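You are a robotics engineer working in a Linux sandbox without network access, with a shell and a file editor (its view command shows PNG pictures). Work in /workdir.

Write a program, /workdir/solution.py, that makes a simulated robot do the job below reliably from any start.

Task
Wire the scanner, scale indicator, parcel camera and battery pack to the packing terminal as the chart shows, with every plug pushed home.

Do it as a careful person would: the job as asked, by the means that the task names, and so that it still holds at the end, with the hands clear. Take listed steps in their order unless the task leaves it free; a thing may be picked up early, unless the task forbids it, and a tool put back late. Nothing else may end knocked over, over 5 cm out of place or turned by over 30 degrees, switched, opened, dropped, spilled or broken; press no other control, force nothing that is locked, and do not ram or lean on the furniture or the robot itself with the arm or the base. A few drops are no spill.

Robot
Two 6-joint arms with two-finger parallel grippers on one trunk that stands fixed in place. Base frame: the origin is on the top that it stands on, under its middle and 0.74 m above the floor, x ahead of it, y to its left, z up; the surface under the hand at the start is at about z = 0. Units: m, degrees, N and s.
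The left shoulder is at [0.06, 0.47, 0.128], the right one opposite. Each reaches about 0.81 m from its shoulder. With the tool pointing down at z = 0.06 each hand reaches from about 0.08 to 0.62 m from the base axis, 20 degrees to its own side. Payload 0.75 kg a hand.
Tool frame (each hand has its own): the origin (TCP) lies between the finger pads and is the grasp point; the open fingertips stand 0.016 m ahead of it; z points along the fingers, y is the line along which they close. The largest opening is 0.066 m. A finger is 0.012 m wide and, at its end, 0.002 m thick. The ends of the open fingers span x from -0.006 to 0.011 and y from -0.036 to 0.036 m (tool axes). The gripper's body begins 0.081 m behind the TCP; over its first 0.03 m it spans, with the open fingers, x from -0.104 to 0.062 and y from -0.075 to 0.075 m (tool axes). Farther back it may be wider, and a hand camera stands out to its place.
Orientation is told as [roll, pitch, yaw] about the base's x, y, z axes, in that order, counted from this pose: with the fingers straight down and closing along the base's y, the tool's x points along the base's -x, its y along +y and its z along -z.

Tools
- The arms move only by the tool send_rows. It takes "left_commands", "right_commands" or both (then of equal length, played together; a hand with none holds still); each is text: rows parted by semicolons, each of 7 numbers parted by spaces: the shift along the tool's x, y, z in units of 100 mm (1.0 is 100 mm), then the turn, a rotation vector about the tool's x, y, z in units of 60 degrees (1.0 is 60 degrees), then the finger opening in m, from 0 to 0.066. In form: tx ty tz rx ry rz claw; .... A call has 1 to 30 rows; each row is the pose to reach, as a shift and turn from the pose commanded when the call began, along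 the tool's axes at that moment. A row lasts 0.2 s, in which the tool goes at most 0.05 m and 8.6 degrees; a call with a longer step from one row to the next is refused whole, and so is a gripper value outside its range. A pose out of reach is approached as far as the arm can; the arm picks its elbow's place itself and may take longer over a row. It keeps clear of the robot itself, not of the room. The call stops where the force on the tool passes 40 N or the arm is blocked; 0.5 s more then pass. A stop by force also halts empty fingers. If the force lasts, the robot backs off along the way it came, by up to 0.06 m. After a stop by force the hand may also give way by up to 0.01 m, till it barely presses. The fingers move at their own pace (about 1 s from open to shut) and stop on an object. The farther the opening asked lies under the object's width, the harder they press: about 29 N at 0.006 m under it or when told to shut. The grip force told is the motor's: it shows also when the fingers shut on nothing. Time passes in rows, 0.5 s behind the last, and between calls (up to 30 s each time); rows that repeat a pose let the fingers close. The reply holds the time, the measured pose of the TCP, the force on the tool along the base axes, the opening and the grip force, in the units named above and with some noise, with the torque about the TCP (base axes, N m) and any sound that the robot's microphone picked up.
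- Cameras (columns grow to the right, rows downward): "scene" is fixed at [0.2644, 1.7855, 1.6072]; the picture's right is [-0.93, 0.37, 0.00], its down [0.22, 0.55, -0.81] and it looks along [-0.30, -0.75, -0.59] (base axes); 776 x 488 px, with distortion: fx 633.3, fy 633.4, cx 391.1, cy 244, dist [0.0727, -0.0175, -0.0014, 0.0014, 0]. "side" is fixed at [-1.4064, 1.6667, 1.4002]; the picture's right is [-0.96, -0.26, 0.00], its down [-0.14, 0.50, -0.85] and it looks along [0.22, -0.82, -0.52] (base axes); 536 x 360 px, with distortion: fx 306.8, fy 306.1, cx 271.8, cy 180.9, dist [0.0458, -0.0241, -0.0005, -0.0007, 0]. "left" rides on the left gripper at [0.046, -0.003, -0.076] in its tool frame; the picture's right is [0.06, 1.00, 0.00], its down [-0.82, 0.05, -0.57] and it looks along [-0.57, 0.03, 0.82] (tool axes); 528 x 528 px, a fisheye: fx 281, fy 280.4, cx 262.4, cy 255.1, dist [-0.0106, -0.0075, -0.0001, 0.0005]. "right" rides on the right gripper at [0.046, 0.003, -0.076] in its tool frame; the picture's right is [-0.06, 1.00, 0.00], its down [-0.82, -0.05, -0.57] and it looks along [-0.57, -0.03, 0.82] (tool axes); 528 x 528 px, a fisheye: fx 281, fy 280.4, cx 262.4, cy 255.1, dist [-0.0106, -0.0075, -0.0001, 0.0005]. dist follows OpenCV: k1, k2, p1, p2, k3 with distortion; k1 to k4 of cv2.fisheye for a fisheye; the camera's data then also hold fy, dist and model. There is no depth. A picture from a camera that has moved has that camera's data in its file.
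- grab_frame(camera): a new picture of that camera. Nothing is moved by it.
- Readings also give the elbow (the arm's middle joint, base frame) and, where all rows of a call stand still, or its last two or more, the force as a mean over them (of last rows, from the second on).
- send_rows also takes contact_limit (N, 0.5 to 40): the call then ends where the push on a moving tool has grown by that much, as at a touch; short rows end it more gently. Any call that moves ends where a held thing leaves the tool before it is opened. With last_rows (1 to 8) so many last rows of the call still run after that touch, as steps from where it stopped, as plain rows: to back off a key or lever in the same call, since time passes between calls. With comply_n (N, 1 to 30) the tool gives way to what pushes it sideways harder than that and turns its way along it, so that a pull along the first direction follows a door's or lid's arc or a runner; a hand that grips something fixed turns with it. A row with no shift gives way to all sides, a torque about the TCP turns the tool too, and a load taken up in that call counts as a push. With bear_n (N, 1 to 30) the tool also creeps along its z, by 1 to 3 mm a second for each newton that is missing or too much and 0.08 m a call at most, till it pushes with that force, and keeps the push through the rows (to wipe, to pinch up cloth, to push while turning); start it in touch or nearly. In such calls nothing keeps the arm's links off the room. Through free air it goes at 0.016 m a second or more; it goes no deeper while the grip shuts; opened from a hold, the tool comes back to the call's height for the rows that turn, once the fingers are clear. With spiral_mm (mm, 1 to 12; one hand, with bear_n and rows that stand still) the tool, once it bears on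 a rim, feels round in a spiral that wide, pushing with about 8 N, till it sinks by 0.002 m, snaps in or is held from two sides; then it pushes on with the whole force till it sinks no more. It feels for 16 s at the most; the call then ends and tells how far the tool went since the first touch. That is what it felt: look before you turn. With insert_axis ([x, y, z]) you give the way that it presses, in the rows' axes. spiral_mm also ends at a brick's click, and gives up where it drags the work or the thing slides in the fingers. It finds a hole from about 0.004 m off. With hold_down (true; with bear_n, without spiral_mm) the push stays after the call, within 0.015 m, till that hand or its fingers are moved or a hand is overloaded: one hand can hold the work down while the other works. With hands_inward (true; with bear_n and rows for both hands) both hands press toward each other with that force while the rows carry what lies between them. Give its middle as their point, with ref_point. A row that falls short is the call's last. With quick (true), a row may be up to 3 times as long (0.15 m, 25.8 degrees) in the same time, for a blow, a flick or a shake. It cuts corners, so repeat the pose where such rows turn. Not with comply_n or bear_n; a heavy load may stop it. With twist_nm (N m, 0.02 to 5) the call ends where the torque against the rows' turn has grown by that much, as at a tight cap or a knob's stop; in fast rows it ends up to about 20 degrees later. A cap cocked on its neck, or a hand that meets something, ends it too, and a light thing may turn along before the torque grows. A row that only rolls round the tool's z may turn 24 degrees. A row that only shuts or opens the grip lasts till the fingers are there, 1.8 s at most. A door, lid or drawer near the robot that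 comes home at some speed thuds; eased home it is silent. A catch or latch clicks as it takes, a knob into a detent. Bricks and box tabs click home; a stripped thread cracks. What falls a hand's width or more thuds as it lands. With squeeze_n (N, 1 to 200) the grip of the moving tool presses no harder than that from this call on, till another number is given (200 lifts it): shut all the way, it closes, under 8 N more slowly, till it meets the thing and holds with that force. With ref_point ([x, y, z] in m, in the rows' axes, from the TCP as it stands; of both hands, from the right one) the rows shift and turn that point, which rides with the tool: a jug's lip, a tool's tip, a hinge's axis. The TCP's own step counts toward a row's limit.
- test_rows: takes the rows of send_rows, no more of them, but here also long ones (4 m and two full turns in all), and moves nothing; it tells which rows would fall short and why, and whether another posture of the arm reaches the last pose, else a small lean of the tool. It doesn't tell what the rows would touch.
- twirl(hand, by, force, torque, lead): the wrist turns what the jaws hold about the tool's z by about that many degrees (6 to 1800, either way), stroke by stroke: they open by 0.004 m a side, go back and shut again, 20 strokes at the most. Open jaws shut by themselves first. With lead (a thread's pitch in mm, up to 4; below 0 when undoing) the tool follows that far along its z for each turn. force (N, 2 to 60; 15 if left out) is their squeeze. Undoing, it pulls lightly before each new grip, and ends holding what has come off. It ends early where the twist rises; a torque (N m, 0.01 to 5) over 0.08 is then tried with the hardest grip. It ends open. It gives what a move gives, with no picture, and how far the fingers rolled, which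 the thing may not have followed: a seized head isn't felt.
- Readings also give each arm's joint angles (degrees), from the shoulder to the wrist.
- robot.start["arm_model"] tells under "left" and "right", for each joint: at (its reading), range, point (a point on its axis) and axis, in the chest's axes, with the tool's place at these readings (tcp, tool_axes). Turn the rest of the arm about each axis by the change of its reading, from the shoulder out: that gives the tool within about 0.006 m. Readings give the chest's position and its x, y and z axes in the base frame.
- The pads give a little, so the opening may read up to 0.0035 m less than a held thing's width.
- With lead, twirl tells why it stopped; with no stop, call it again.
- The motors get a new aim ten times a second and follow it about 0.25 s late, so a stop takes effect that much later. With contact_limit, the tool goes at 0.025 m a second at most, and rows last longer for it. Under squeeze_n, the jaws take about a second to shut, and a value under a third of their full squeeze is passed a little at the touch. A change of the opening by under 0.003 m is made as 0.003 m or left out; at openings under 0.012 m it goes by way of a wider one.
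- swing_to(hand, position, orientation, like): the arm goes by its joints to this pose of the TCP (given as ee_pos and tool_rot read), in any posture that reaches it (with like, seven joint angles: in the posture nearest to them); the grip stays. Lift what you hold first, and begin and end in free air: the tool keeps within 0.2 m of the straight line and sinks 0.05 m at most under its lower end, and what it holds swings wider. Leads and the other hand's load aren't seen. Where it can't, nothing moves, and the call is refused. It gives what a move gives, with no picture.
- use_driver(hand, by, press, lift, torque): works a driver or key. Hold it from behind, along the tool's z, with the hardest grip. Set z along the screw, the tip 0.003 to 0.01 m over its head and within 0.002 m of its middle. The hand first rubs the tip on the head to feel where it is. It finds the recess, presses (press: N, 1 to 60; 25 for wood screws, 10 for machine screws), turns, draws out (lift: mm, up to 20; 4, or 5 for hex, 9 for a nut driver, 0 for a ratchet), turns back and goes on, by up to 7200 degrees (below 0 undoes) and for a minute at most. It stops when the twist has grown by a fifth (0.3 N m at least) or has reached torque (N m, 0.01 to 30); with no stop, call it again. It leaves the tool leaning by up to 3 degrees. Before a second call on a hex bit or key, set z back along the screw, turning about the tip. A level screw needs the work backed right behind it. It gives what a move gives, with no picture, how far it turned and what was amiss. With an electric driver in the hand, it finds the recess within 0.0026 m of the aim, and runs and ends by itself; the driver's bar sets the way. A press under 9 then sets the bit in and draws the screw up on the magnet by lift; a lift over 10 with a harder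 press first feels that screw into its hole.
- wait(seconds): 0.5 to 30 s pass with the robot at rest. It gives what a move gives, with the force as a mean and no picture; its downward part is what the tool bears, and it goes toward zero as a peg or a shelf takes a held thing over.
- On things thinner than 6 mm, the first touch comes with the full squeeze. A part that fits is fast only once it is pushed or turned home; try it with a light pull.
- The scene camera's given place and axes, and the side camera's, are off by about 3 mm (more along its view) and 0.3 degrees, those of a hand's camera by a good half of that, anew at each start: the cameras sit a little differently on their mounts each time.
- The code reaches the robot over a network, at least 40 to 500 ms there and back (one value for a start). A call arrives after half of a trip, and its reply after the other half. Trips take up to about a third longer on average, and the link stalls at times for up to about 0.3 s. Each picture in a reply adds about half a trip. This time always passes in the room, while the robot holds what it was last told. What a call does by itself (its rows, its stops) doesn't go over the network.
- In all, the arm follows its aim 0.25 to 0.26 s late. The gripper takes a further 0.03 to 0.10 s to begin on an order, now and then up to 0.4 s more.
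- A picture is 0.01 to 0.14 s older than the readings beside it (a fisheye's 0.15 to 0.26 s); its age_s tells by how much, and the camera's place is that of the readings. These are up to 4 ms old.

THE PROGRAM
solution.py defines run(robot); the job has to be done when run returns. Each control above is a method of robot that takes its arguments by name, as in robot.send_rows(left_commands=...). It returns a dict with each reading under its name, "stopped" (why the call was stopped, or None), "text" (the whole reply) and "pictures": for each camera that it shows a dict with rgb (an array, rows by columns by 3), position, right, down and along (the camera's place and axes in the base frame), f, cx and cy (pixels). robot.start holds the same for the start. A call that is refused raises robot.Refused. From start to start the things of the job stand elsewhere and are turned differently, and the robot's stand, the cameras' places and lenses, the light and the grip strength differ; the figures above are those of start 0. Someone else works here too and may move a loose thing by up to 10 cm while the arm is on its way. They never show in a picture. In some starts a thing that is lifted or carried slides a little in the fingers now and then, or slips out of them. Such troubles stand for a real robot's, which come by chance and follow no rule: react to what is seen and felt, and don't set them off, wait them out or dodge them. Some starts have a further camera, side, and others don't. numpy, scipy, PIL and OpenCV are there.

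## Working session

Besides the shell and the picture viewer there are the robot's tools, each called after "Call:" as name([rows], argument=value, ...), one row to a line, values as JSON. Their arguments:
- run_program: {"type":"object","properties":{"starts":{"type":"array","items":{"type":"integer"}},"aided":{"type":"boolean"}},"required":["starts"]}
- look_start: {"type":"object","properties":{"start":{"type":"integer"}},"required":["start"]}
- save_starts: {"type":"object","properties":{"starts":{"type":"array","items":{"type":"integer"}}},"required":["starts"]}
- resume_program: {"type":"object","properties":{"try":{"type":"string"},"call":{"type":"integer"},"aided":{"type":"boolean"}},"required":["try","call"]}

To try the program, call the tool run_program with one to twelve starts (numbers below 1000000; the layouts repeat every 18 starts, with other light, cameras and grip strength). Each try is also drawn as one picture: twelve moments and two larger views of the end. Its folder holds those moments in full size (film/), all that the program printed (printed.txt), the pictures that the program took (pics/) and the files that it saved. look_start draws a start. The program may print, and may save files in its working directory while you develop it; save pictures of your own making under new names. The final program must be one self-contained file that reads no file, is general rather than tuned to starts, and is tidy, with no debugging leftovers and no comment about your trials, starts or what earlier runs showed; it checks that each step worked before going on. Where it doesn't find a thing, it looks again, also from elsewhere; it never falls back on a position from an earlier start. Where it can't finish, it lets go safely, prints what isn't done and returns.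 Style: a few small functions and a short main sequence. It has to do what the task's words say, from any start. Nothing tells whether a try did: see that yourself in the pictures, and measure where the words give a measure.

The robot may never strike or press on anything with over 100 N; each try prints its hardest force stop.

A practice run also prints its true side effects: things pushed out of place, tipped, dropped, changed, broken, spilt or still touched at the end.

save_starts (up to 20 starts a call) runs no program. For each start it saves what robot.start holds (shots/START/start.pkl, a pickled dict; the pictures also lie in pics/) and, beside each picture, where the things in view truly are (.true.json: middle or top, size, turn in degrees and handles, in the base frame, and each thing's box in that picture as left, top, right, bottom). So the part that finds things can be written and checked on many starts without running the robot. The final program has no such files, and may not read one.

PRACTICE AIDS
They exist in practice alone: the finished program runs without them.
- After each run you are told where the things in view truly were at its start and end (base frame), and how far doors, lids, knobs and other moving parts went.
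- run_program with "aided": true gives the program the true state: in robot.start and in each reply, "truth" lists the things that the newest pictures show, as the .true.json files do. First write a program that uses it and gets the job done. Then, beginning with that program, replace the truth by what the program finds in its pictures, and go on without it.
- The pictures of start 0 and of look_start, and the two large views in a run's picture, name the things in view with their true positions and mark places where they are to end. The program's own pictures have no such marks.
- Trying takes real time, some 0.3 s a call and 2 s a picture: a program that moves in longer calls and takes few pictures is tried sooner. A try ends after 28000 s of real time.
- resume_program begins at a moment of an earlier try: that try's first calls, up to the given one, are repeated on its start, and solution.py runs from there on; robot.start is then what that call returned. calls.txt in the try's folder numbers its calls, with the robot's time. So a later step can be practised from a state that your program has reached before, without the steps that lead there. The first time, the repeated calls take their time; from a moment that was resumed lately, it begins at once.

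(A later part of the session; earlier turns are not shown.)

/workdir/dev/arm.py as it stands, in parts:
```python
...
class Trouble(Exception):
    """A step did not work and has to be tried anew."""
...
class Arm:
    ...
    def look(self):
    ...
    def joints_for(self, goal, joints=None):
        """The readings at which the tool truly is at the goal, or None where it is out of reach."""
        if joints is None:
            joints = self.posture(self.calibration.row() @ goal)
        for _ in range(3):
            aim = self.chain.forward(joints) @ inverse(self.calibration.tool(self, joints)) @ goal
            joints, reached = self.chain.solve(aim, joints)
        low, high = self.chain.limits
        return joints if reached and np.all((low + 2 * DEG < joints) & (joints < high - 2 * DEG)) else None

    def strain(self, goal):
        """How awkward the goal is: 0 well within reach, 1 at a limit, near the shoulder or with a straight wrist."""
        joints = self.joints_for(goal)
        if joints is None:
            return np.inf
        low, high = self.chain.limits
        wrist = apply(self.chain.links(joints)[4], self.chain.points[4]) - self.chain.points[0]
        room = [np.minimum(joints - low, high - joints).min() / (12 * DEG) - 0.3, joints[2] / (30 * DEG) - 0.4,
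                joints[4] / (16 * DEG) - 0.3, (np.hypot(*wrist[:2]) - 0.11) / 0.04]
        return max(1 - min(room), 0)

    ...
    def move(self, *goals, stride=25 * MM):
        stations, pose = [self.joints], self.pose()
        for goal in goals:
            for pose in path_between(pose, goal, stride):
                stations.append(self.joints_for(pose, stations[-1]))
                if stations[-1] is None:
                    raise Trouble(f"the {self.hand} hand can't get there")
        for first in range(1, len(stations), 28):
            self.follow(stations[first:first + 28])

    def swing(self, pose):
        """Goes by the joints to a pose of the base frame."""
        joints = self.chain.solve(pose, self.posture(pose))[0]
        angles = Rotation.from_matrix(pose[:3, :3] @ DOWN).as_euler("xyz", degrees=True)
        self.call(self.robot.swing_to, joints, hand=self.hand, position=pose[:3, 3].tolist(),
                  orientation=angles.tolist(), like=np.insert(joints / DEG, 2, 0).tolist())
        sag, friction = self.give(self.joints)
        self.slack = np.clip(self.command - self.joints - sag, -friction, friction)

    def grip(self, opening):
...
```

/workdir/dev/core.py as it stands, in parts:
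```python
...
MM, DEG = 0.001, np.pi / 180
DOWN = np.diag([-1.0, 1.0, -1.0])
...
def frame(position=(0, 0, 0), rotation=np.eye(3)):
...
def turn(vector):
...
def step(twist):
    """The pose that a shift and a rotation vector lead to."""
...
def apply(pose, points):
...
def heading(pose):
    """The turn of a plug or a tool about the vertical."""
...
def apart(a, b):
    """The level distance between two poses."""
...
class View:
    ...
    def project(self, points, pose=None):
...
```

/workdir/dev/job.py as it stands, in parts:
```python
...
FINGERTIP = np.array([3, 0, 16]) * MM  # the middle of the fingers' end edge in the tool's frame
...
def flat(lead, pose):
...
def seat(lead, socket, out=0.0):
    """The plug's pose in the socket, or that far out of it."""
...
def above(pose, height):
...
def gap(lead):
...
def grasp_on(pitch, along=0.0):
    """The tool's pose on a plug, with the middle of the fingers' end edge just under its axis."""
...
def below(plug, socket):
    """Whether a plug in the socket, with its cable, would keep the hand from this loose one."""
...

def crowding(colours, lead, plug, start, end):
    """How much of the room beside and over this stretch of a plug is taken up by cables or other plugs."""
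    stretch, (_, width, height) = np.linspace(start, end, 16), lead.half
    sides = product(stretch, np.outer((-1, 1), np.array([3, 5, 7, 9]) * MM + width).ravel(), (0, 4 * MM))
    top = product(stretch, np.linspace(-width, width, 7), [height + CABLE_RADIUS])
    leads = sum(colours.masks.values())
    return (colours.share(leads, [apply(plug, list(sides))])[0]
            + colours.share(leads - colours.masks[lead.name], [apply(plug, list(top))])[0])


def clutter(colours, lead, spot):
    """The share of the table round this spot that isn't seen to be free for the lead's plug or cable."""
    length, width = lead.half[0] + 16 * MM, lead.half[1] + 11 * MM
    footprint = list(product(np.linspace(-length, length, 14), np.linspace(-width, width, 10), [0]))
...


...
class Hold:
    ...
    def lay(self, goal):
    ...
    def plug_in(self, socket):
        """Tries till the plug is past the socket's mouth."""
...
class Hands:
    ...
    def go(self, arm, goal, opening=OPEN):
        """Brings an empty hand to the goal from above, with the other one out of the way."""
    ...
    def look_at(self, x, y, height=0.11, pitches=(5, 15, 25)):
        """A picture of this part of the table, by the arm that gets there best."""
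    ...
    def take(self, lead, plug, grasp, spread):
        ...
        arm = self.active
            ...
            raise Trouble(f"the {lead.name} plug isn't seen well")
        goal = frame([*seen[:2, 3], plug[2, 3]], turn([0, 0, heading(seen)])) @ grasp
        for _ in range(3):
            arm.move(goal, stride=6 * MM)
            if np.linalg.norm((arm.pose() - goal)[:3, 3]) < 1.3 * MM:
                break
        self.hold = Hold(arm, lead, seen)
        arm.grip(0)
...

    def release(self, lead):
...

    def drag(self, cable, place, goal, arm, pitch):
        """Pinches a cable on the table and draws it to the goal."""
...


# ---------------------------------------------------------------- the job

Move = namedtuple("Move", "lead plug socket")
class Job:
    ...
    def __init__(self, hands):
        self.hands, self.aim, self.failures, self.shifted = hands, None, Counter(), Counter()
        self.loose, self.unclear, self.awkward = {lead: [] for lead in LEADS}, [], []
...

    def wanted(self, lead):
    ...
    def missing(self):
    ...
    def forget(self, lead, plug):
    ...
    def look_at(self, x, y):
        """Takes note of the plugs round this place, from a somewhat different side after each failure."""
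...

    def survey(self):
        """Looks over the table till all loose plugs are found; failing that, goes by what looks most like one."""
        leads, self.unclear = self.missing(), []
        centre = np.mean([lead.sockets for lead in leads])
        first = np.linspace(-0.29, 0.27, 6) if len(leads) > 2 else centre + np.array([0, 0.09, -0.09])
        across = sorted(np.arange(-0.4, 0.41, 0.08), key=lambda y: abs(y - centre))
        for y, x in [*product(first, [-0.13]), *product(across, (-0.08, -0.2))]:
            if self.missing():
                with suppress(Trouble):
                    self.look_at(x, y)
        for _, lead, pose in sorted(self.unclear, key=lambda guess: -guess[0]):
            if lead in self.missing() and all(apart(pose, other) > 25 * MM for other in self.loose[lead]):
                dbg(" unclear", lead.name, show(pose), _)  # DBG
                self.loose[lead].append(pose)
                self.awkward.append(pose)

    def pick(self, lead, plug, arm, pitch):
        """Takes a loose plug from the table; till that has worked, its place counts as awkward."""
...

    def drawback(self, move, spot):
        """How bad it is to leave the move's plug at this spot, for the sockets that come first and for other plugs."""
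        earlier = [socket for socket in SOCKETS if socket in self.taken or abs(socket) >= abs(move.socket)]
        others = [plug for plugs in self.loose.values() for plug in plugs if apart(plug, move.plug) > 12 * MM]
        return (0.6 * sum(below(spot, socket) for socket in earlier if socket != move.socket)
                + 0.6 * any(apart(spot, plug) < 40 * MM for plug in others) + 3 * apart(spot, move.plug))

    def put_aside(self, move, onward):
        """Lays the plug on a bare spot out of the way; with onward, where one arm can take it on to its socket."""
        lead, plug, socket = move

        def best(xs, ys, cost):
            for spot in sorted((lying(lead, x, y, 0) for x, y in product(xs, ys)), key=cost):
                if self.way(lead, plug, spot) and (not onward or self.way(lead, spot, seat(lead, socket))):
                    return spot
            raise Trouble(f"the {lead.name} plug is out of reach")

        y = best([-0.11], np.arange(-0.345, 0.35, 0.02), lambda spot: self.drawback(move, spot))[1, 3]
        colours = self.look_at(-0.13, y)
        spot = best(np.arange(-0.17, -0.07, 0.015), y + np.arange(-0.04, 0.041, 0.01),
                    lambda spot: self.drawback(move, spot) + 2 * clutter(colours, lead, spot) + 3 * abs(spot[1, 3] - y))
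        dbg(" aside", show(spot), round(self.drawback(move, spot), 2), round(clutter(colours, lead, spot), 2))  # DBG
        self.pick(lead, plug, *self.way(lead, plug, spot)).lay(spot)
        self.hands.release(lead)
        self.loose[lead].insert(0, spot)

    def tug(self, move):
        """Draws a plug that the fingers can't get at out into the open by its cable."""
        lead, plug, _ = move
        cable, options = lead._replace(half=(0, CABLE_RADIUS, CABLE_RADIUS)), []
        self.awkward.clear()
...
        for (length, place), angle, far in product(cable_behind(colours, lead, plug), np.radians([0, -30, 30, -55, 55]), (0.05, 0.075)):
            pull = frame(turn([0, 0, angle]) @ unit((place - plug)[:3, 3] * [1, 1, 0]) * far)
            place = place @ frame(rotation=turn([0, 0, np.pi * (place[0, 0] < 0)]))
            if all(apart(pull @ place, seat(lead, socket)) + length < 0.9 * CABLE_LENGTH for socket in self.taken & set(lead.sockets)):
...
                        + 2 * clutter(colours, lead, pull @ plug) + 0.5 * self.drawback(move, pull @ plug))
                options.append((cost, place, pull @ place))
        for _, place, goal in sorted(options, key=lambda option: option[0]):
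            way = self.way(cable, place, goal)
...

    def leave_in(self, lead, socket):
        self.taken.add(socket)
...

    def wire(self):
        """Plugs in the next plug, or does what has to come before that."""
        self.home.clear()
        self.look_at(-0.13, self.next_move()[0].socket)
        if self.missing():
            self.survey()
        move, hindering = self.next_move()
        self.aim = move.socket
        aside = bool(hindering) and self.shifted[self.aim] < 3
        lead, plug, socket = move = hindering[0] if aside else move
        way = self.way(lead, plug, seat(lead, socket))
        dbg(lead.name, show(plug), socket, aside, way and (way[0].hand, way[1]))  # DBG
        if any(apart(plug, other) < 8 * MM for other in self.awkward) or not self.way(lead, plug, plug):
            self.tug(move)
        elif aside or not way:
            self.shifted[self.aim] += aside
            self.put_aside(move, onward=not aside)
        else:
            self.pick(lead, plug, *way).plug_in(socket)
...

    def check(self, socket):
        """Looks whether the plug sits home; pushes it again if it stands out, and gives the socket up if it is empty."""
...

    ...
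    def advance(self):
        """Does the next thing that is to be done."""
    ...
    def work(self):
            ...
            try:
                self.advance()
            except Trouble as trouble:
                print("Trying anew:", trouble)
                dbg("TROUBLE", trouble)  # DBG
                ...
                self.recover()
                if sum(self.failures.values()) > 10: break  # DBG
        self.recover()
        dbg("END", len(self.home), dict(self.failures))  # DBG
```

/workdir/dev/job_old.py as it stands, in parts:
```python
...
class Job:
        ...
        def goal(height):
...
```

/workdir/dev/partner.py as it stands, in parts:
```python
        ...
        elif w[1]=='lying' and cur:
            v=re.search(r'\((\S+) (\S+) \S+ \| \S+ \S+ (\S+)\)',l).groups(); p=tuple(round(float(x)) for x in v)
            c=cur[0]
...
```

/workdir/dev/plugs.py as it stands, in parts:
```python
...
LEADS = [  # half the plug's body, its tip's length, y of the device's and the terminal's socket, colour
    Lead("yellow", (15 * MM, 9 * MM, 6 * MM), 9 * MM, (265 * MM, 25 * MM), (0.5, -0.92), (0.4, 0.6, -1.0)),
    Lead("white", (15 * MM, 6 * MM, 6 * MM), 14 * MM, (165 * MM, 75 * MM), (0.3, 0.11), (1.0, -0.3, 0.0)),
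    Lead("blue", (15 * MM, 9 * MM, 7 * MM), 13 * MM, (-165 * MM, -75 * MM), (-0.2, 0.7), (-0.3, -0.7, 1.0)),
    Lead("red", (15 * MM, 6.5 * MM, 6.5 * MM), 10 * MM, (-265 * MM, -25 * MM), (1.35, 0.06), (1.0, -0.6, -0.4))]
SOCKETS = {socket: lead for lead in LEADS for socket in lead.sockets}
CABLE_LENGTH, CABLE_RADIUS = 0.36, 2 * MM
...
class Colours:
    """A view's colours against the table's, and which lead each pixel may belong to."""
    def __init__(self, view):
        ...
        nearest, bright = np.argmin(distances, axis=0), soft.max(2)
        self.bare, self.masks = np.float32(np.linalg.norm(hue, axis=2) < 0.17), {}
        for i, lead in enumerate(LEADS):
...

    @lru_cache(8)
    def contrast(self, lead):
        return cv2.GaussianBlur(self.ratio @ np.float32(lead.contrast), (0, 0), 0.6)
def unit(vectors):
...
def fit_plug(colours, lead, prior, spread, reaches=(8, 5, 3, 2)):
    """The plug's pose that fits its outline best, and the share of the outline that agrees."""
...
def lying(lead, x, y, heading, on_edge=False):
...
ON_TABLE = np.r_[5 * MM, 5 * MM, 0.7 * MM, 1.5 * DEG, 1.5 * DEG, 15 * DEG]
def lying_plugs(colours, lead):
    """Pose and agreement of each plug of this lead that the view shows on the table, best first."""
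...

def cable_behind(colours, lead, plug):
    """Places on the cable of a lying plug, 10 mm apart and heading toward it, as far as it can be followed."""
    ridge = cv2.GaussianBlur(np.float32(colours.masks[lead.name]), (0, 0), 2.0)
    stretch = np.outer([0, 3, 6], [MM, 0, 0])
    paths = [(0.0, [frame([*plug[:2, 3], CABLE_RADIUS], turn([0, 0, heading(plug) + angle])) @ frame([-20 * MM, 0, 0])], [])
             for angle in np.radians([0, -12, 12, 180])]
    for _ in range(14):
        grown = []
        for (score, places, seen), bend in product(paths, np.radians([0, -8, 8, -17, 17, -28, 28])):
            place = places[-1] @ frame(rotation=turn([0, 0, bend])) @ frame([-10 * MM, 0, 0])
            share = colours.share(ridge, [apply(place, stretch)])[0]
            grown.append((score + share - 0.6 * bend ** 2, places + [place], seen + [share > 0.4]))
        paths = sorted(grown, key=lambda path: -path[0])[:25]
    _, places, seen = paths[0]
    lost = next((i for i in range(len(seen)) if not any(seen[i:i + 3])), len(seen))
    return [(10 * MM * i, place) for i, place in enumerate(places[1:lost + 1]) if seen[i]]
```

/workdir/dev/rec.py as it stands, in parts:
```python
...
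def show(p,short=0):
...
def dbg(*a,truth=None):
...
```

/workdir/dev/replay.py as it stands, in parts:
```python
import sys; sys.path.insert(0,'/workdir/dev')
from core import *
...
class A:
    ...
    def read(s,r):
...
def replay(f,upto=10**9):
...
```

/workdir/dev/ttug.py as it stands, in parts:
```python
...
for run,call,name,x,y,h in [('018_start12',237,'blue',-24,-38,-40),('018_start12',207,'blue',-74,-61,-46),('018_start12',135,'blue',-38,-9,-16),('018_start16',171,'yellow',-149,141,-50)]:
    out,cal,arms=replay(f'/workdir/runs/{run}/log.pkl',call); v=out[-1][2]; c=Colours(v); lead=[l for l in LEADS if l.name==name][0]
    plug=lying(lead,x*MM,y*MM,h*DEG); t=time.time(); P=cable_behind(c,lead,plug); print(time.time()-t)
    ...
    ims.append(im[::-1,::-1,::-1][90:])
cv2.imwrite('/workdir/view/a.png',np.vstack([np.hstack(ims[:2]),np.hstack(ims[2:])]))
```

```bash
cd /workdir; python - <<'E'
s=open('dev/plugs.py').read()
s=s.replace("self.bare, self.masks = np.float32(np.linalg.norm(hue, axis=2) < 0.17), {}",
            "self.bare, self.masks = np.float32((np.linalg.norm(hue, axis=2) < 0.17) & (bright > -0.55)), {}")
s=s.replace('''    @lru_cache(8)
    def contrast''','''    def solid(self, *leads):
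        """Where these leads show, without the thin fringes in which two colours blend."""
        return sum(cv2.morphologyEx(self.masks[lead.name], cv2.MORPH_OPEN, np.ones((3, 3))) for lead in leads)

    def ridge(self, lead):
        return cv2.GaussianBlur(np.float32(self.masks[lead.name]), (0, 0), 2.0)

    @lru_cache(8)
    def contrast''')
a=s.index('def cable_behind')
s=s[:a]+'''def cable_behind(colours, lead, plug):
    """Places on the cable of a lying plug, 10 mm apart and heading toward it, as far as it can be followed."""
    ridge, stretch = colours.ridge(lead), np.outer([0, 3, 6], [MM, 0, 0])
    tail = frame([*plug[:2, 3], CABLE_RADIUS], turn([0, 0, heading(plug)]))
    paths = [(0.0, [tail @ step([0, 0, 0, 0, 0, angle]) @ frame([-20 * MM, 0, 0])], []) for angle in np.radians([0, -12, 12, 180])]
    for _ in range(15):
        grown = []
        for (score, places, seen), bend in product(paths, np.radians([0, -8, 8, -17, 17, -28, 28])):
            place = places[-1] @ step([0, 0, 0, 0, 0, bend]) @ frame([-10 * MM, 0, 0])
            share = colours.share(ridge, [apply(place, stretch)])[0]
            grown.append((score + share - 0.6 * bend ** 2, places + [place], seen + [share > 0.4]))
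        paths = sorted(grown, key=lambda path: -path[0])[:30]
    _, places, seen = paths[0]
    return places[1:1 + next((i for i in range(len(seen)) if not any(seen[i:i + 4])), len(seen))]


def onto_cable(colours, lead, place):
    """The place, shifted sideways and turned onto the cable that shows near it."""
    twists = np.array([(0, y, 0, 0, 0, angle) for y in np.arange(-20, 21) * MM for angle in np.arange(-24, 25, 3) * DEG])
    line = np.outer(np.linspace(-18, 12, 11), [MM, 0, 0])
    shares = colours.share(colours.ridge(lead), [apply(place @ step(twist), line) for twist in twists])
    return place @ step(twists[np.argmax(shares - abs(twists) @ [0, 8, 0, 0, 0, 0.2])])


def crossings(colours, lead, plug):
    """The other leads that lie across the cable of a lying plug, each with the point where it does."""
    sections = np.mgrid[0:10:2, -3:3.1:1, 0:1][..., 0].transpose(1, 2, 0) * MM
    found = []
    for place in cable_behind(colours, lead, plug):
        points = apply(place, sections)
        hidden = colours.share(colours.solid(lead), points) < 0.1
        found += [(other, place) for other in LEADS
                  if other != lead and np.any(hidden & (colours.share(colours.solid(other), points) > 0.45))]
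    return found
'''
open('dev/plugs.py','w').write(s)

s=open('dev/arm.py').read()
s=s.replace("joints[2] / (30 * DEG) - 0.4,","joints[2] / (40 * DEG) - 0.35,")
s=s.replace('''        """The readings at which the tool truly is at the goal, or None where it is out of reach."""''','''        """The readings at which the tool truly is at the goal."""''')
s=s.replace('''        return joints if reached and np.all((low + 2 * DEG < joints) & (joints < high - 2 * DEG)) else None
''','''        if not reached or np.any((joints < low + 2 * DEG) | (joints > high - 2 * DEG)):
            raise Trouble(f"the {self.hand} hand can't get there")
        return joints
''')
s=s.replace('''        joints = self.joints_for(goal)
        if joints is None:
            return np.inf
''','''        try:
            joints = self.joints_for(goal)
        except Trouble:
            return np.inf
''')
s=s.replace('''                if stations[-1] is None:
                    raise Trouble(f"the {self.hand} hand can't get there")
''','')
s=s.replace('''    def swing(self, pose):''','''    def settle(self, goal):
        """Moves to a goal nearby, and again while the tool falls short of it."""
        for _ in range(3):
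            self.move(goal, stride=6 * MM)
            if np.linalg.norm((self.pose() - goal)[:3, 3]) < 1.3 * MM:
                break

    def swing(self, pose):''')
open('dev/arm.py','w').write(s)

s=open('dev/job.py').read()
def sub(old,new):
    global s
    assert s.count(old)==1,(s.count(old),old)
    s=s.replace(old,new)
def block(start,end,new):
    global s
    a=s.index(start); b=s.index(end,a); s=s[:a]+new+s[b:]
block('def crowding','def clutter','''def bay(lead):
    """The y of the strip between two sockets in which a plug of the lead is in nobody's way."""
    return lead.sockets[0] - np.sign(lead.sockets[0]) * 48 * MM


def crowding(colours, lead, plug, start, end):
    """How much of the room beside and over this stretch of a plug is taken up by cables or other plugs."""
    length, width, height = lead.half
    sides = product(np.linspace(start, end, 16), np.outer((-1, 1), np.array([4, 6, 8, 10]) * MM + width).ravel(), (0, 3 * MM))
    top = product(np.linspace(start, min(end, length - 5 * MM), 16), np.linspace(-0.6, 0.6, 5) * width, [height])
    return (colours.share(colours.solid(*LEADS), [apply(plug, list(sides))])[0]
            + colours.share(colours.solid(*set(LEADS) - {lead}), [apply(plug, list(top))])[0])


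''')
sub('''        goal = frame([*seen[:2, 3], plug[2, 3]], turn([0, 0, heading(seen)])) @ grasp
        for _ in range(3):
            arm.move(goal, stride=6 * MM)
            if np.linalg.norm((arm.pose() - goal)[:3, 3]) < 1.3 * MM:
                break
''','''        arm.settle(frame([*seen[:2, 3], plug[2, 3]], turn([0, 0, heading(seen)])) @ grasp)
''')
block('    def drag(self','# ---------------------------------------------------------------- the job','''    def drag(self, cable, place, pull, arm, pitch):
        """Pinches a cable on the table and draws it along."""
        grasp = above(grasp_on(pitch), -CABLE_RADIUS)
        self.go(arm, above(place, 40 * MM) @ grasp, gap(cable))
        for _ in range(2):
            place = onto_cable(Colours(arm.look()), cable, place)
            arm.settle(above(place, 40 * MM) @ grasp)
        arm.settle(above(place, 8 * MM) @ grasp)
        arm.move(place @ grasp, stride=4 * MM)
        arm.grip(0)
        dbg("  pinched", show(place, 1), show(arm.pose() @ frame(FINGERTIP, DOWN)), arm.width, arm.force)  # DBG
        arm.look()  # DBG
        if not 1 * MM < arm.width < 5 * MM:
            self.release(cable)
            raise Trouble(f"the fingers missed the {cable.name} cable")
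        with suppress(Trouble):
            arm.move(above(place, 5 * MM) @ grasp, above(pull @ place, 5 * MM) @ grasp, stride=8 * MM)
        self.release(cable)


''')
block('    def survey(self','    def pick(self','''    def survey(self):
        """Looks over the table till all loose plugs are found; failing that, goes by what looks most like one."""
        leads, self.unclear = self.missing(), []
        centre = np.mean([lead.sockets for lead in leads])
        usual = np.linspace(-0.29, 0.27, 6) if len(leads) > 2 else centre + np.array([0, 0.08, -0.08, 0.16, -0.16])
        across = sorted(np.arange(-0.4, 0.41, 0.08), key=lambda y: abs(y - centre))
        for places, least in ((product(usual, [-0.11]), 0.55), (product(across, (-0.07, -0.2)), 0.35)):
            for y, x in places:
                if self.missing():
                    with suppress(Trouble):
                        self.look_at(x, y)
            for share, lead, pose in sorted(self.unclear, key=lambda guess: -guess[0]):
                if share > least and lead in self.missing() and all(apart(pose, other) > 25 * MM for other in self.loose[lead]):
                    dbg(" unclear", lead.name, show(pose), share)  # DBG
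                    self.loose[lead].append(pose)

''')
block('    def drawback(self','    def leave_in','''    def drawback(self, move, spot):
        """How bad it is to leave the move's plug at this spot, for the sockets that come first and for other plugs."""
        earlier = [socket for socket in SOCKETS if socket in self.taken or abs(socket) >= abs(move.socket)]
        others = [plug for plugs in self.loose.values() for plug in plugs if apart(plug, move.plug) > 12 * MM]
        return (sum(below(spot, socket) for socket in earlier if socket != move.socket)
                + any(apart(spot, plug) < 40 * MM for plug in others))

    def put_aside(self, move, y):
        """Lays the plug on a bare spot at about this y."""
        lead, plug, _ = move
        colours = self.look_at(-0.11, y)

        def cost(spot):
            return 0.5 * self.drawback(move, spot) + 2 * clutter(colours, lead, spot) + abs(spot[:2, 3] - (-0.085, y)) @ (3, 12)

        for spot in sorted((lying(lead, x, y + dy, 0) for x in np.arange(-0.16, -0.06, 0.015) for dy in (0, -0.01, 0.01)), key=cost):
            way = self.way(lead, plug, spot)
            if way:
                dbg(" aside", show(spot, 1), round(cost(spot), 2))  # DBG
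                self.pick(lead, plug, *way).lay(spot)
                self.hands.release(lead)
                self.loose[lead].insert(0, spot)
                return self.look_at(-0.11, y)
        self.tug(move)

    def hand_over(self, move):
        """Lays the plug where one arm can take it on to its socket."""
        lead, plug, socket = move
        spots = [lying(lead, -0.085, y, 0) for y in np.arange(-0.335, 0.34, 0.02)]
        for spot in sorted(spots, key=lambda spot: self.drawback(move, spot) + apart(spot, seat(lead, socket))):
            if self.way(lead, plug, spot) and self.way(lead, spot, seat(lead, socket)):
                return self.put_aside(move, spot[1, 3])
        self.tug(move)

    def tug(self, move):
        """Draws a plug that the fingers can't get at out into the open by its cable."""
        lead, plug, _ = move
        cable, options = lead._replace(half=(0, CABLE_RADIUS, CABLE_RADIUS)), []
        self.awkward.clear()
        colours = self.look_at(np.clip(plug[0, 3], -0.2, -0.07), plug[1, 3])
        for index, place in enumerate(cable_behind(colours, lead, plug)):
            length, place = index * 10 * MM, place @ frame(rotation=turn([0, 0, np.pi * (place[0, 0] < 0)]))
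            for angle, far in product(np.radians([0, -30, 30, -55, 55]), (0.05, 0.075)):
                pull = frame(turn([0, 0, angle]) @ unit((place - plug)[:3, 3] * [1, 1, 0]) * far)
                spans = [apart(pull @ place, seat(lead, socket)) for socket in self.taken & set(lead.sockets)]
                if max(spans, default=0) + length < 0.9 * CABLE_LENGTH:
                    cost = (6 * clutter(colours, cable, place) + 4 * length + 0.2 * abs(angle)
                            + 2 * clutter(colours, lead, pull @ plug) + 0.3 * self.drawback(move, pull @ plug))
                    options.append((cost, place, pull))
        for _, place, pull in sorted(options, key=lambda option: option[0]):
            way = self.way(cable, place, pull @ place)
            if way:
                dbg(" tug", lead.name, show(plug, 1), show(place, 1), show(pull @ place, 1), round(_, 2), way[0].hand, way[1])  # DBG
                self.forget(lead, plug)
                self.hands.drag(cable, place, pull, *way)
                return self.look_at(np.clip((pull @ plug)[0, 3], -0.2, -0.1), (pull @ plug)[1, 3])
        raise Trouble(f"the {lead.name} cable can't be got at")

    def moves(self):
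        """Each loose plug with the socket that it is to go to."""
        found = []
        for lead, plugs in self.loose.items():
            pairings = [list(zip(plugs, sockets)) for sockets in permutations(self.wanted(lead))]
            pairs = min(pairings, key=lambda pairs: sum((plug[1, 3] - socket) ** 2 for plug, socket in pairs))
            found += [Move(lead, plug, socket) for plug, socket in pairs]
        return found

    def hindering(self, move):
        return [other for other in self.moves() if other.socket != move.socket and below(other.plug, move.socket)]

    def next_move(self):
        """The sockets are filled from the outside inward, so that no cable is laid over a loose plug."""
        def rank(move):
            return self.failures[move.socket] // 5, -abs(move.socket), len(self.hindering(move)), abs(move.socket - self.aim)

        if not self.moves():
            raise Trouble("a plug isn't to be found")
        return min(self.moves(), key=rank)

    def riding_on(self, move):
        """The move of a loose plug whose cable lies on this one's, so that it would be carried along; or None."""
        lead, plug, _ = move
        near = [other for other in self.moves() if other.lead != lead and apart(other.plug, plug) < 0.14
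                and abs(other.plug[1, 3] - bay(other.lead)) > 20 * MM]
        if near:
            for top, place in crossings(self.look_at(max(plug[0, 3] - 0.05, -0.2), plug[1, 3]), lead, plug):
                riders = [other for other in self.moves() if other.lead == top and apart(other.plug, place) < 0.12]
                if riders:
                    dbg(" rider", lead.name, top.name, show(place, 1))  # DBG
                    return min(riders, key=lambda other: apart(other.plug, place))

    def choose(self):
        """The move to make now, and whether its plug only has to make room."""
        self.look_at(-0.11, self.next_move().socket)
        if self.missing():
            self.survey()
        move = self.next_move()
        self.aim, aside = move.socket, False
        if self.detours[self.aim] < 4:
            if self.hindering(move):
                move, aside = self.hindering(move)[0], True
            rider = self.riding_on(move)
            if rider:
                move, aside = rider, abs(rider.socket) < 50 * MM or bool(self.hindering(rider))
            self.detours[self.aim] += aside
        return move, aside

''')
block('    def wire(self','    def check(self','''    def wire(self):
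        """Plugs in the next plug, or does what has to come before that."""
        self.home.clear()
        move, aside = self.choose()
        lead, plug, socket = move
        way = self.way(lead, plug, seat(lead, socket))
        dbg(lead.name, show(plug), socket, aside, way and (way[0].hand, way[1]))  # DBG
        if any(apart(plug, other) < 20 * MM for other in self.awkward) or not self.way(lead, plug, plug):
            self.tug(move)
        elif aside:
            self.put_aside(move, bay(lead))
        elif not way:
            self.hand_over(move)
        else:
            self.pick(lead, plug, *way).plug_in(socket)
            self.leave_in(lead, socket)

''')
sub("self.hands, self.aim, self.failures, self.shifted = hands, None, Counter(), Counter()","self.hands, self.aim, self.failures, self.detours = hands, 0.0, Counter(), Counter()")
open('dev/job.py','w').write(s)
E
cat > dev/tcrowd.py <<'E'
import sys; sys.path.insert(0,'/workdir/dev')
from replay import *
from job import *
import re
from multiprocessing import Pool
def one(run):
    res=[]
    out,cal,arms=replay(f'/workdir/runs/{run}/log.pkl',330); V={o[0]:o[2] for o in out}; cur=None; last=None
    for l in open(f'/workdir/runs/{run}/dbg.txt'):
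        w=l.split()
        if len(w)<2 or not w[0].isdigit() or int(w[0])>330: continue
        if w[1] in('white','blue','red','yellow'): cur=[x for x in LEADS if x.name==w[1]][0]
        elif w[1]=='note': last=int(w[0])
        elif w[1]=='lying' and cur and last in V and int(w[0])-last<4:
            v=[float(x) for x in re.search(r'\((\S+) (\S+) \S+ \| \S+ \S+ (\S+)\)',l).groups()]
            c=Colours(V[last]); p=flat(cur,fit_plug(c,cur,lying(cur,v[0]*MM,v[1]*MM,v[2]*DEG),ON_TABLE)[0])
            a=crowding(c,cur,p,-7*MM,7*MM); b=crowding(c,cur,p,0,cur.half[0]+cur.tip)
            res.append(f"{last}{cur.name[0]}:{a:.2f}/{b:.2f}" if max(a,b)>0.015 else cur.name[0])
    return run+' '+' '.join(res)
with Pool(4) as P:
    for r in P.map(one,sys.argv[1:]): print(r)
E
nproc; time python dev/tcrowd.py 019_start16 019_start15 019_start13 019_start9 019_start4 019_start12 018_start13 018_start15 018_start16 018_start12 018_start14 018_start17
```

```text
2
019_start16 y r b y y y w w
019_start15 y r b w b
019_start13 y r r r b y w w b
019_start9 y r r r b y w b
019_start4 y r w r r b b y w y r
019_start12 y r w r b 174b:0.18/0.02 w y r
018_start13 w b b r 146r:0.43/0.36 y y w r
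018_start15 w r b 108y:0.01/0.17 b 160w:0.00/0.10 r 218b:0.11/0.12 250y:0.44/0.53 282y:0.89/1.00
018_start16 w w r y b r 173y:0.65/0.57 199b:0.44/0.05 y
018_start12 w 54w:0.17/0.04 y r b y r b
018_start14 b b w y 142y:0.00/0.07 w 190r:0.55/0.63 r
018_start17 w b b y y w r r
real	0m36.551s
user	1m8.565s
sys	0m3.129s
```

```bash
cd /workdir; cat > dev/tcross.py <<'E'
import sys; sys.path.insert(0,'/workdir/dev')
from replay import *
from job import *
ims=[]
for run,call in [('019_start9',163),('019_start9',190),('019_start16',244),('019_start16',280),('019_start12',174),('019_start4',22),('019_start15',170),('016_start2',15)]:
    out,cal,arms=replay(f'/workdir/runs/{run}/log.pkl',call); v=out[-1][2]; c=Colours(v)
    im=(255*(v.rgb/255)**.75).astype(np.uint8).copy(); txt=[]
    for lead in LEADS:
        for plug,share in lying_plugs(c,lead):
            if share<.68: continue
            for p in cable_behind(c,lead,plug): cv2.circle(im,tuple(map(int,v.project(p[:3,3]).round())),1,(0,0,0),-1)
            X=crossings(c,lead,plug)
            for o,p in X: cv2.circle(im,tuple(map(int,v.project(p[:3,3]).round())),9,(255,0,255),1)
            txt.append(f"{lead.name[0]}{show(plug,1)}:{''.join(o.name[0] for o,p in X)}")
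    im[c.bare==0]=im[c.bare==0]; im[(c.bare>0)]=(im[c.bare>0]*0.6+100).astype(np.uint8)
    print(run,call,txt); ims.append(cv2.resize(im[::-1,::-1,::-1][130:],None,fx=.75,fy=.75,interpolation=cv2.INTER_AREA))
cv2.imwrite('/workdir/view/a.png',np.vstack([np.hstack(ims[:4]),np.hstack(ims[4:])]))
E
python dev/tcross.py
```

```text
019_start9 163 ['y-77,212@-2:', 'w-113,5@16:', 'w-119,97@2:']
019_start9 190 ['w-113,-5@-39:']
019_start16 244 ['y-87,207@-10:', 'w-47,47@33:bb', 'b-60,-4@1:w']
019_start16 280 ['y-87,207@-10:', 'b-63,9@3:']
019_start12 174 ['w-62,14@13:b', 'b-52,-6@-14:']
019_start4 22 ['y-143,151@-23:', 'y-179,74@-24:', 'w-67,56@-23:', 'b-136,-103@-15:', 'b-113,-21@-16:']
019_start15 170 ['y-165,71@-58:', 'w-57,88@-3:', 'b-67,45@20:', 'r-75,-82@30:']
016_start2 15 ['b-94,-127@-0:', 'b-91,-41@-3:', 'r-89,-174@6:', 'r-99,-89@4:']
```

View /workdir/view/a.png

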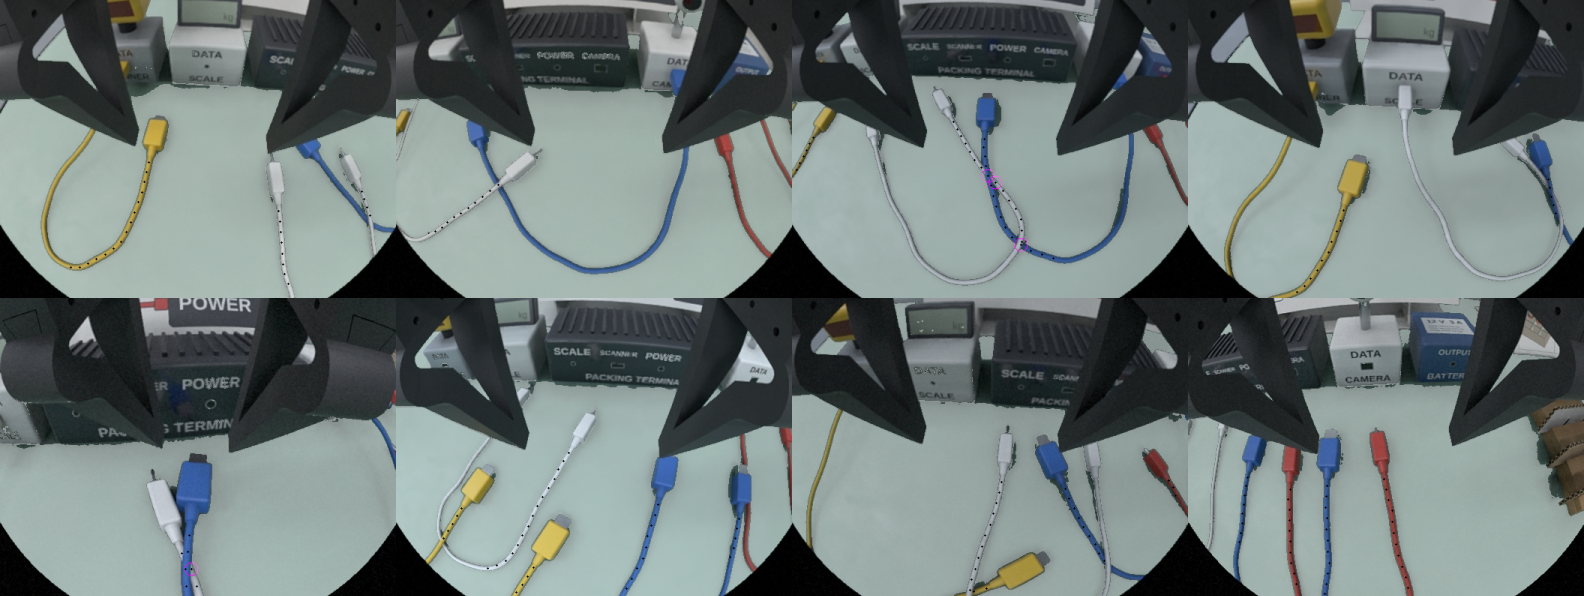

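```bash
cd /workdir; python - <<'E'
s=open('dev/job.py').read()
def sub(old,new):
    global s
    assert s.count(old)==1,(s.count(old),old)
    s=s.replace(old,new)
def block(start,end,new):
    global s
    a=s.index(start); b=s.index(end,a); s=s[:a]+new+s[b:]
block('    def riding_on','    def choose','''    def riding_on(self, move):
        """The move of a loose plug whose cable lies on this one's, so that it would be carried along; or None."""
        near = [other for other in self.moves() if other.lead != move.lead and apart(other.plug, move.plug) < 0.14
                and abs(other.plug[1, 3] - bay(other.lead)) > 20 * MM]
        if not near:
            return None
        colours, rides = self.look_at(np.clip(move.plug[0, 3] - 0.02, -0.2, -0.08), move.plug[1, 3]), [(0.12, move)]
        for under, tops in [(move, near)] + [(other, [move]) for other in near]:
            rides += [(apart(top.plug, place), top) for lead, place in crossings(colours, under.lead, under.plug)
                      for top in tops if top.lead == lead]
        rider = min(rides, key=lambda ride: ride[0])[1]
        if len(rides) > 1: dbg(" rides", move.lead.name, [(round(float(d), 3), m.lead.name) for d, m in rides[1:]])  # DBG
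        return None if rider is move else rider

''')
sub("                if sum(self.failures.values()) > 10: break  # DBG\n","")
sub("""            try:
                self.advance()
""","""            if sum(self.failures.values()) > 10 or len(self.hands.arms[0].robot.log) > 800: break  # DBG
            try:
                self.advance()
""")
open('dev/job.py','w').write(s)
E
python dev/build.py dev; python -c "import solution"
```

```text
(no output)
```

Call:
run_program(starts=[9,15,16,13,5,2])

```text
start 9: the program ran to its end; ended at 610 s after 347 calls; force stops 0; side effects: none; picture: runs/020_start9/film.png
truly, at the start (base frame, m): yellow lead middle [0.321, 0.419, 0.003]; yellow plug middle [0.437, 0.391, 0.006], turned -125.0 degrees; yellow plug middle [0.387, 0.32, 0.006], turned -125.0 degrees; white lead middle [0.242, 0.223, 0.004]; white plug middle [0.356, 0.267, 0.006], turned -90.0 degrees; white plug middle [0.356, 0.181, 0.006], turned -90.0 degrees; blue lead middle [0.282, 0.182, 0.003]; blue plug middle [0.393, 0.23, 0.007], turned -87.0 degrees; blue plug middle [0.397, 0.144, 0.007], turned -87.0 degrees; red lead middle [0.248, 0.019, 0.003]; red plug middle [0.365, -0.004, 0.007], turned -123.0 degrees; red plug middle [0.319, -0.077, 0.007], turned -123.0 degrees; ink carton middle [0.358, -0.45, 0.025], turned -90.0 degrees; green ink bottle middle [0.431, -0.59, 0.04], turned -110.0 degrees; blue ink bottle middle [0.357, -0.59, 0.04], turned -110.0 degrees; green ink bottle middle [0.283, -0.59, 0.04], turned -90.0 degrees
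truly, at the end (base frame, m): yellow lead middle [0.362, 0.315, 0.02]; yellow plug middle [0.457, 0.435, 0.032], turned -90.0 degrees; yellow plug middle [0.457, 0.195, 0.032], turned -90.0 degrees; white lead middle [0.348, 0.291, 0.015]; white plug middle [0.46, 0.335, 0.032], turned -90.0 degrees; white plug middle [0.46, 0.245, 0.032], turned -90.0 degrees; blue lead middle [0.348, 0.049, 0.015]; blue plug middle [0.459, 0.095, 0.032], turned -90.0 degrees; blue plug middle [0.459, 0.005, 0.032], turned -90.0 degrees; red lead middle [0.362, 0.025, 0.02]; red plug middle [0.458, 0.145, 0.032], turned -90.0 degrees; red plug middle [0.458, -0.095, 0.032], turned -90.0 degrees; ink carton middle [0.358, -0.45, 0.025], turned -90.0 degrees; long divider strip middle [0.292, -0.25, 0.033], turned -90.0 degrees; long divider strip middle [0.336, -0.25, 0.033], turned -90.0 degrees; short divider strip middle [0.38, -0.25, 0.033], turned -90.0 degrees

start 15: the program ran to its end; ended at 630 s after 371 calls; force stops 3, the hardest at 40 N; side effects: none; picture: runs/020_start15/film.png
truly, at the start (base frame, m): yellow lead middle [0.185, 0.168, 0.003]; yellow plug middle [0.282, 0.238, 0.006], turned -75.0 degrees; yellow plug middle [0.304, 0.155, 0.006], turned -75.0 degrees; white lead middle [0.304, 0.12, 0.004]; white plug middle [0.418, 0.158, 0.006], turned -92.0 degrees; white plug middle [0.415, 0.072, 0.006], turned -92.0 degrees; blue lead middle [0.296, 0.074, 0.003]; blue plug middle [0.409, 0.118, 0.007], turned -90.0 degrees; blue plug middle [0.409, 0.032, 0.007], turned -90.0 degrees; red lead middle [0.283, -0.05, 0.003]; red plug middle [0.395, -0.009, 0.007], turned -91.0 degrees; red plug middle [0.394, -0.095,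 0.007], turned -91.0 degrees; long divider strip middle [0.292, -0.35, 0.033], turned -90.0 degrees; long divider strip middle [0.336, -0.35, 0.033], turned -90.0 degrees; short divider strip middle [0.38, -0.35, 0.033], turned -90.0 degrees; strip stand middle [0.358, -0.35, 0.011], turned -90.0 degrees
truly, at the end (base frame, m): yellow lead middle [0.363, 0.215, 0.02]; yellow plug middle [0.457, 0.335, 0.032], turned -90.0 degrees; yellow plug middle [0.457, 0.095, 0.032], turned -90.0 degrees; white lead middle [0.349, 0.19, 0.014]; white plug middle [0.46, 0.235, 0.032], turned -90.0 degrees; white plug middle [0.46, 0.145, 0.032], turned -90.0 degrees; blue lead middle [0.348, -0.047, 0.015]; blue plug middle [0.459, -0.005, 0.032], turned -90.0 degrees; blue plug middle [0.459, -0.095, 0.032], turned -90.0 degrees; red lead middle [0.364, -0.072, 0.016]; red plug middle [0.458, 0.045, 0.032], turned -90.0 degrees; red plug middle [0.458, -0.195, 0.032], turned -90.0 degrees; long divider strip middle [0.292, -0.35, 0.033], turned -90.0 degrees; long divider strip middle [0.336, -0.35, 0.033], turned -90.0 degrees; short divider strip middle [0.38, -0.35, 0.033], turned -90.0 degrees; strip stand middle [0.358, -0.35, 0.011], turned -90.0 degrees
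Trying anew: the right arm stopped: stopped in row 2 (right hand): the force on the tool passed its limit at 40 N (the readings are from after the stop); the commanded pose is now the measured one

start 16: the program ran to its end; ended at 419 s after 314 calls; force stops 0; side effects: none; picture: runs/020_start16/film.png
truly, at the start (base frame, m): yellow lead middle [0.191, 0.234, 0.003]; yellow plug middle [0.287, 0.304, 0.006], turned -75.0 degrees; yellow plug middle [0.309, 0.221, 0.006], turned -75.0 degrees; white lead middle [0.307, 0.097, 0.004]; white plug middle [0.383, 0.192, 0.006], turned -59.0 degrees; white plug middle [0.427, 0.118, 0.006], turned -59.0 degrees; blue lead middle [0.295, 0.039, 0.003]; blue plug middle [0.412, 0.067, 0.007], turned -98.0 degrees; blue plug middle [0.402, -0.019, 0.007], turned -97.0 degrees; red lead middle [0.322, -0.149, 0.003]; red plug middle [0.411, -0.069, 0.007], turned -69.0 degrees; red plug middle [0.441, -0.149, 0.007], turned -69.0 degrees; wiring chart middle [0.679, 0.105, 0.165], turned -93.0 degrees; long divider strip middle [0.292, -0.35, 0.033], turned -90.0 degrees; long divider strip middle [0.336, -0.35, 0.033], turned -90.0 degrees; short divider strip middle [0.38, -0.35, 0.033], turned -90.0 degrees
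truly, at the end (base frame, m): yellow lead middle [0.362, 0.215, 0.021]; yellow plug middle [0.457, 0.335, 0.032], turned -90.0 degrees; yellow plug middle [0.457, 0.095, 0.032], turned -90.0 degrees; white lead middle [0.348, 0.191, 0.015]; white plug middle [0.46, 0.235, 0.032], turned -90.0 degrees; white plug middle [0.46, 0.145, 0.032], turned -90.0 degrees; blue lead middle [0.348, -0.049, 0.015]; blue plug middle [0.459, -0.005, 0.032], turned -90.0 degrees; blue plug middle [0.459, -0.095, 0.032], turned -91.0 degrees; red lead middle [0.362, -0.075, 0.02]; red plug middle [0.458, 0.045, 0.032], turned -90.0 degrees; red plug middle [0.458, -0.195, 0.032], turned -90.0 degrees; long divider strip middle [0.292, -0.35, 0.033], turned -90.0 degrees; long divider strip middle [0.336, -0.35, 0.033], turned -90.0 degrees; short divider strip middle [0.38, -0.35, 0.033], turned -90.0 degrees; strip stand middle [0.358, -0.35, 0.011], turned -90.0 degrees

start 13: the program ran to its end; ended at 395 s after 315 calls; force stops 1, the hardest at 40 N; side effects: none; picture: runs/020_start13/film.png
truly, at the start (base frame, m): yellow lead middle [0.29, 0.309, 0.003]; yellow plug middle [0.399, 0.356, 0.006], turned -88.0 degrees; yellow plug middle [0.402, 0.27, 0.006], turned -88.0 degrees; white lead middle [0.274, 0.191, 0.003]; white plug middle [0.394, 0.211, 0.006], turned -101.0 degrees; white plug middle [0.378, 0.127, 0.006], turned -101.0 degrees; blue lead middle [0.295, 0.043, 0.003]; blue plug middle [0.414, 0.069, 0.007], turned -98.0 degrees; blue plug middle [0.401, -0.016, 0.007], turned -98.0 degrees; red lead middle [0.292, -0.19, 0.003]; red plug middle [0.363, -0.094, 0.007], turned -58.0 degrees; red plug middle [0.409,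 -0.167, 0.007], turned -58.0 degrees; long divider strip middle [0.336, -0.35, 0.033], turned -90.0 degrees; short divider strip middle [0.38, -0.35, 0.033], turned -90.0 degrees; long divider strip middle [0.292, -0.35, 0.033], turned -90.0 degrees; short divider strip middle [0.424, -0.35, 0.033], turned -90.0 degrees
truly, at the end (base frame, m): yellow lead middle [0.362, 0.215, 0.02]; yellow plug middle [0.457, 0.335, 0.032], turned -90.0 degrees; yellow plug middle [0.457, 0.095, 0.032], turned -90.0 degrees; white lead middle [0.348, 0.191, 0.015]; white plug middle [0.46, 0.235, 0.032], turned -90.0 degrees; white plug middle [0.46, 0.145, 0.032], turned -90.0 degrees; blue lead middle [0.348, -0.051, 0.015]; blue plug middle [0.459, -0.005, 0.032], turned -90.0 degrees; blue plug middle [0.459, -0.095, 0.032], turned -90.0 degrees; red lead middle [0.362, -0.075, 0.02]; red plug middle [0.458, 0.045, 0.032], turned -90.0 degrees; red plug middle [0.458, -0.195, 0.032], turned -90.0 degrees; long divider strip middle [0.292, -0.35, 0.033], turned -90.0 degrees; long divider strip middle [0.336, -0.35, 0.033], turned -90.0 degrees; short divider strip middle [0.38, -0.35, 0.033], turned -90.0 degrees; strip stand middle [0.358, -0.35, 0.011], turned -90.0 degrees

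start 5: the program ran to its end; ended at 394 s after 303 calls; force stops 1, the hardest at 40 N; side effects: none; picture: runs/020_start5/film.png
truly, at the start (base frame, m): yellow lead middle [0.299, 0.444, 0.003]; yellow plug middle [0.417, 0.463, 0.006], turned -102.0 degrees; yellow plug middle [0.399, 0.379, 0.006], turned -102.0 degrees; white lead middle [0.243, 0.109, 0.004]; white plug middle [0.348, 0.175, 0.006], turned -83.0 degrees; white plug middle [0.362, 0.081, 0.006], turned -78.0 degrees; blue lead middle [0.319, 0.058, 0.003]; blue plug middle [0.409, 0.131, 0.007], turned -79.0 degrees; blue plug middle [0.446, 0.051, 0.007], turned -72.0 degrees; red lead middle [0.294, -0.118, 0.003]; red plug middle [0.399, -0.061, 0.007], turned -83.0 degrees; red plug middle [0.41, -0.146, 0.007], turned -83.0 degrees; long divider strip middle [0.292, -0.25, 0.033], turned -90.0 degrees; long divider strip middle [0.336, -0.25, 0.033], turned -90.0 degrees; short divider strip middle [0.38, -0.25, 0.033], turned -90.0 degrees; strip stand middle [0.358, -0.25, 0.011], turned -90.0 degrees
truly, at the end (base frame, m): yellow lead middle [0.362, 0.315, 0.02]; yellow plug middle [0.457, 0.435, 0.032], turned -90.0 degrees; yellow plug middle [0.457, 0.195, 0.032], turned -90.0 degrees; white lead middle [0.348, 0.291, 0.015]; white plug middle [0.46, 0.335, 0.032], turned -90.0 degrees; white plug middle [0.46, 0.245, 0.032], turned -90.0 degrees; blue lead middle [0.348, 0.049, 0.015]; blue plug middle [0.459, 0.095, 0.032], turned -90.0 degrees; blue plug middle [0.459, 0.005, 0.032], turned -90.0 degrees; red lead middle [0.362, 0.026, 0.021]; red plug middle [0.458, 0.145, 0.032], turned -90.0 degrees; red plug middle [0.458, -0.095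, 0.032], turned -91.0 degrees; ink carton middle [0.358, -0.45, 0.025], turned -90.0 degrees; long divider strip middle [0.292, -0.25, 0.033], turned -90.0 degrees; long divider strip middle [0.336, -0.25, 0.033], turned -90.0 degrees; short divider strip middle [0.38, -0.25, 0.033], turned -90.0 degrees

start 2: the program ran to its end; ended at 421 s after 294 calls; force stops 1, the hardest at 40 N; side effects: none; picture: runs/020_start2/film.png
truly, at the start (base frame, m): yellow lead middle [0.279, 0.344, 0.003]; yellow plug middle [0.397, 0.357, 0.006], turned -105.0 degrees; yellow plug middle [0.375, 0.274, 0.006], turned -105.0 degrees; white lead middle [0.306, 0.121, 0.003]; white plug middle [0.413, 0.179, 0.006], turned -82.0 degrees; white plug middle [0.425, 0.094, 0.006], turned -82.0 degrees; blue lead middle [0.268, -0.013, 0.003]; blue plug middle [0.383, 0.028, 0.007], turned -92.0 degrees; blue plug middle [0.38, -0.058, 0.007], turned -91.0 degrees; red lead middle [0.268, -0.073, 0.004]; red plug middle [0.374, -0.019, 0.007], turned -86.0 degrees; red plug middle [0.383, -0.104, 0.007], turned -84.0 degrees; long divider strip middle [0.336, -0.35, 0.033], turned -90.0 degrees; short divider strip middle [0.38, -0.35, 0.033], turned -90.0 degrees; long divider strip middle [0.292, -0.35, 0.033], turned -90.0 degrees; short divider strip middle [0.424, -0.35, 0.033], turned -90.0 degrees
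truly, at the end (base frame, m): yellow lead middle [0.362, 0.216, 0.021]; yellow plug middle [0.457, 0.335, 0.032], turned -90.0 degrees; yellow plug middle [0.457, 0.095, 0.032], turned -90.0 degrees; white lead middle [0.348, 0.191, 0.015]; white plug middle [0.46, 0.235, 0.032], turned -90.0 degrees; white plug middle [0.46, 0.145, 0.032], turned -90.0 degrees; blue lead middle [0.348, -0.051, 0.015]; blue plug middle [0.459, -0.005, 0.032], turned -90.0 degrees; blue plug middle [0.459, -0.095, 0.032], turned -90.0 degrees; red lead middle [0.362, -0.075, 0.02]; red plug middle [0.458, 0.045, 0.032], turned -90.0 degrees; long divider strip middle [0.292, -0.35, 0.033], turned -90.0 degrees; long divider strip middle [0.336, -0.35, 0.033], turned -90.0 degrees; short divider strip middle [0.38, -0.35, 0.033], turned -90.0 degrees; strip stand middle [0.358, -0.35, 0.011], turned -90.0 degrees; short divider strip middle [0.424, -0.35, 0.033], turned -90.0 degrees
```

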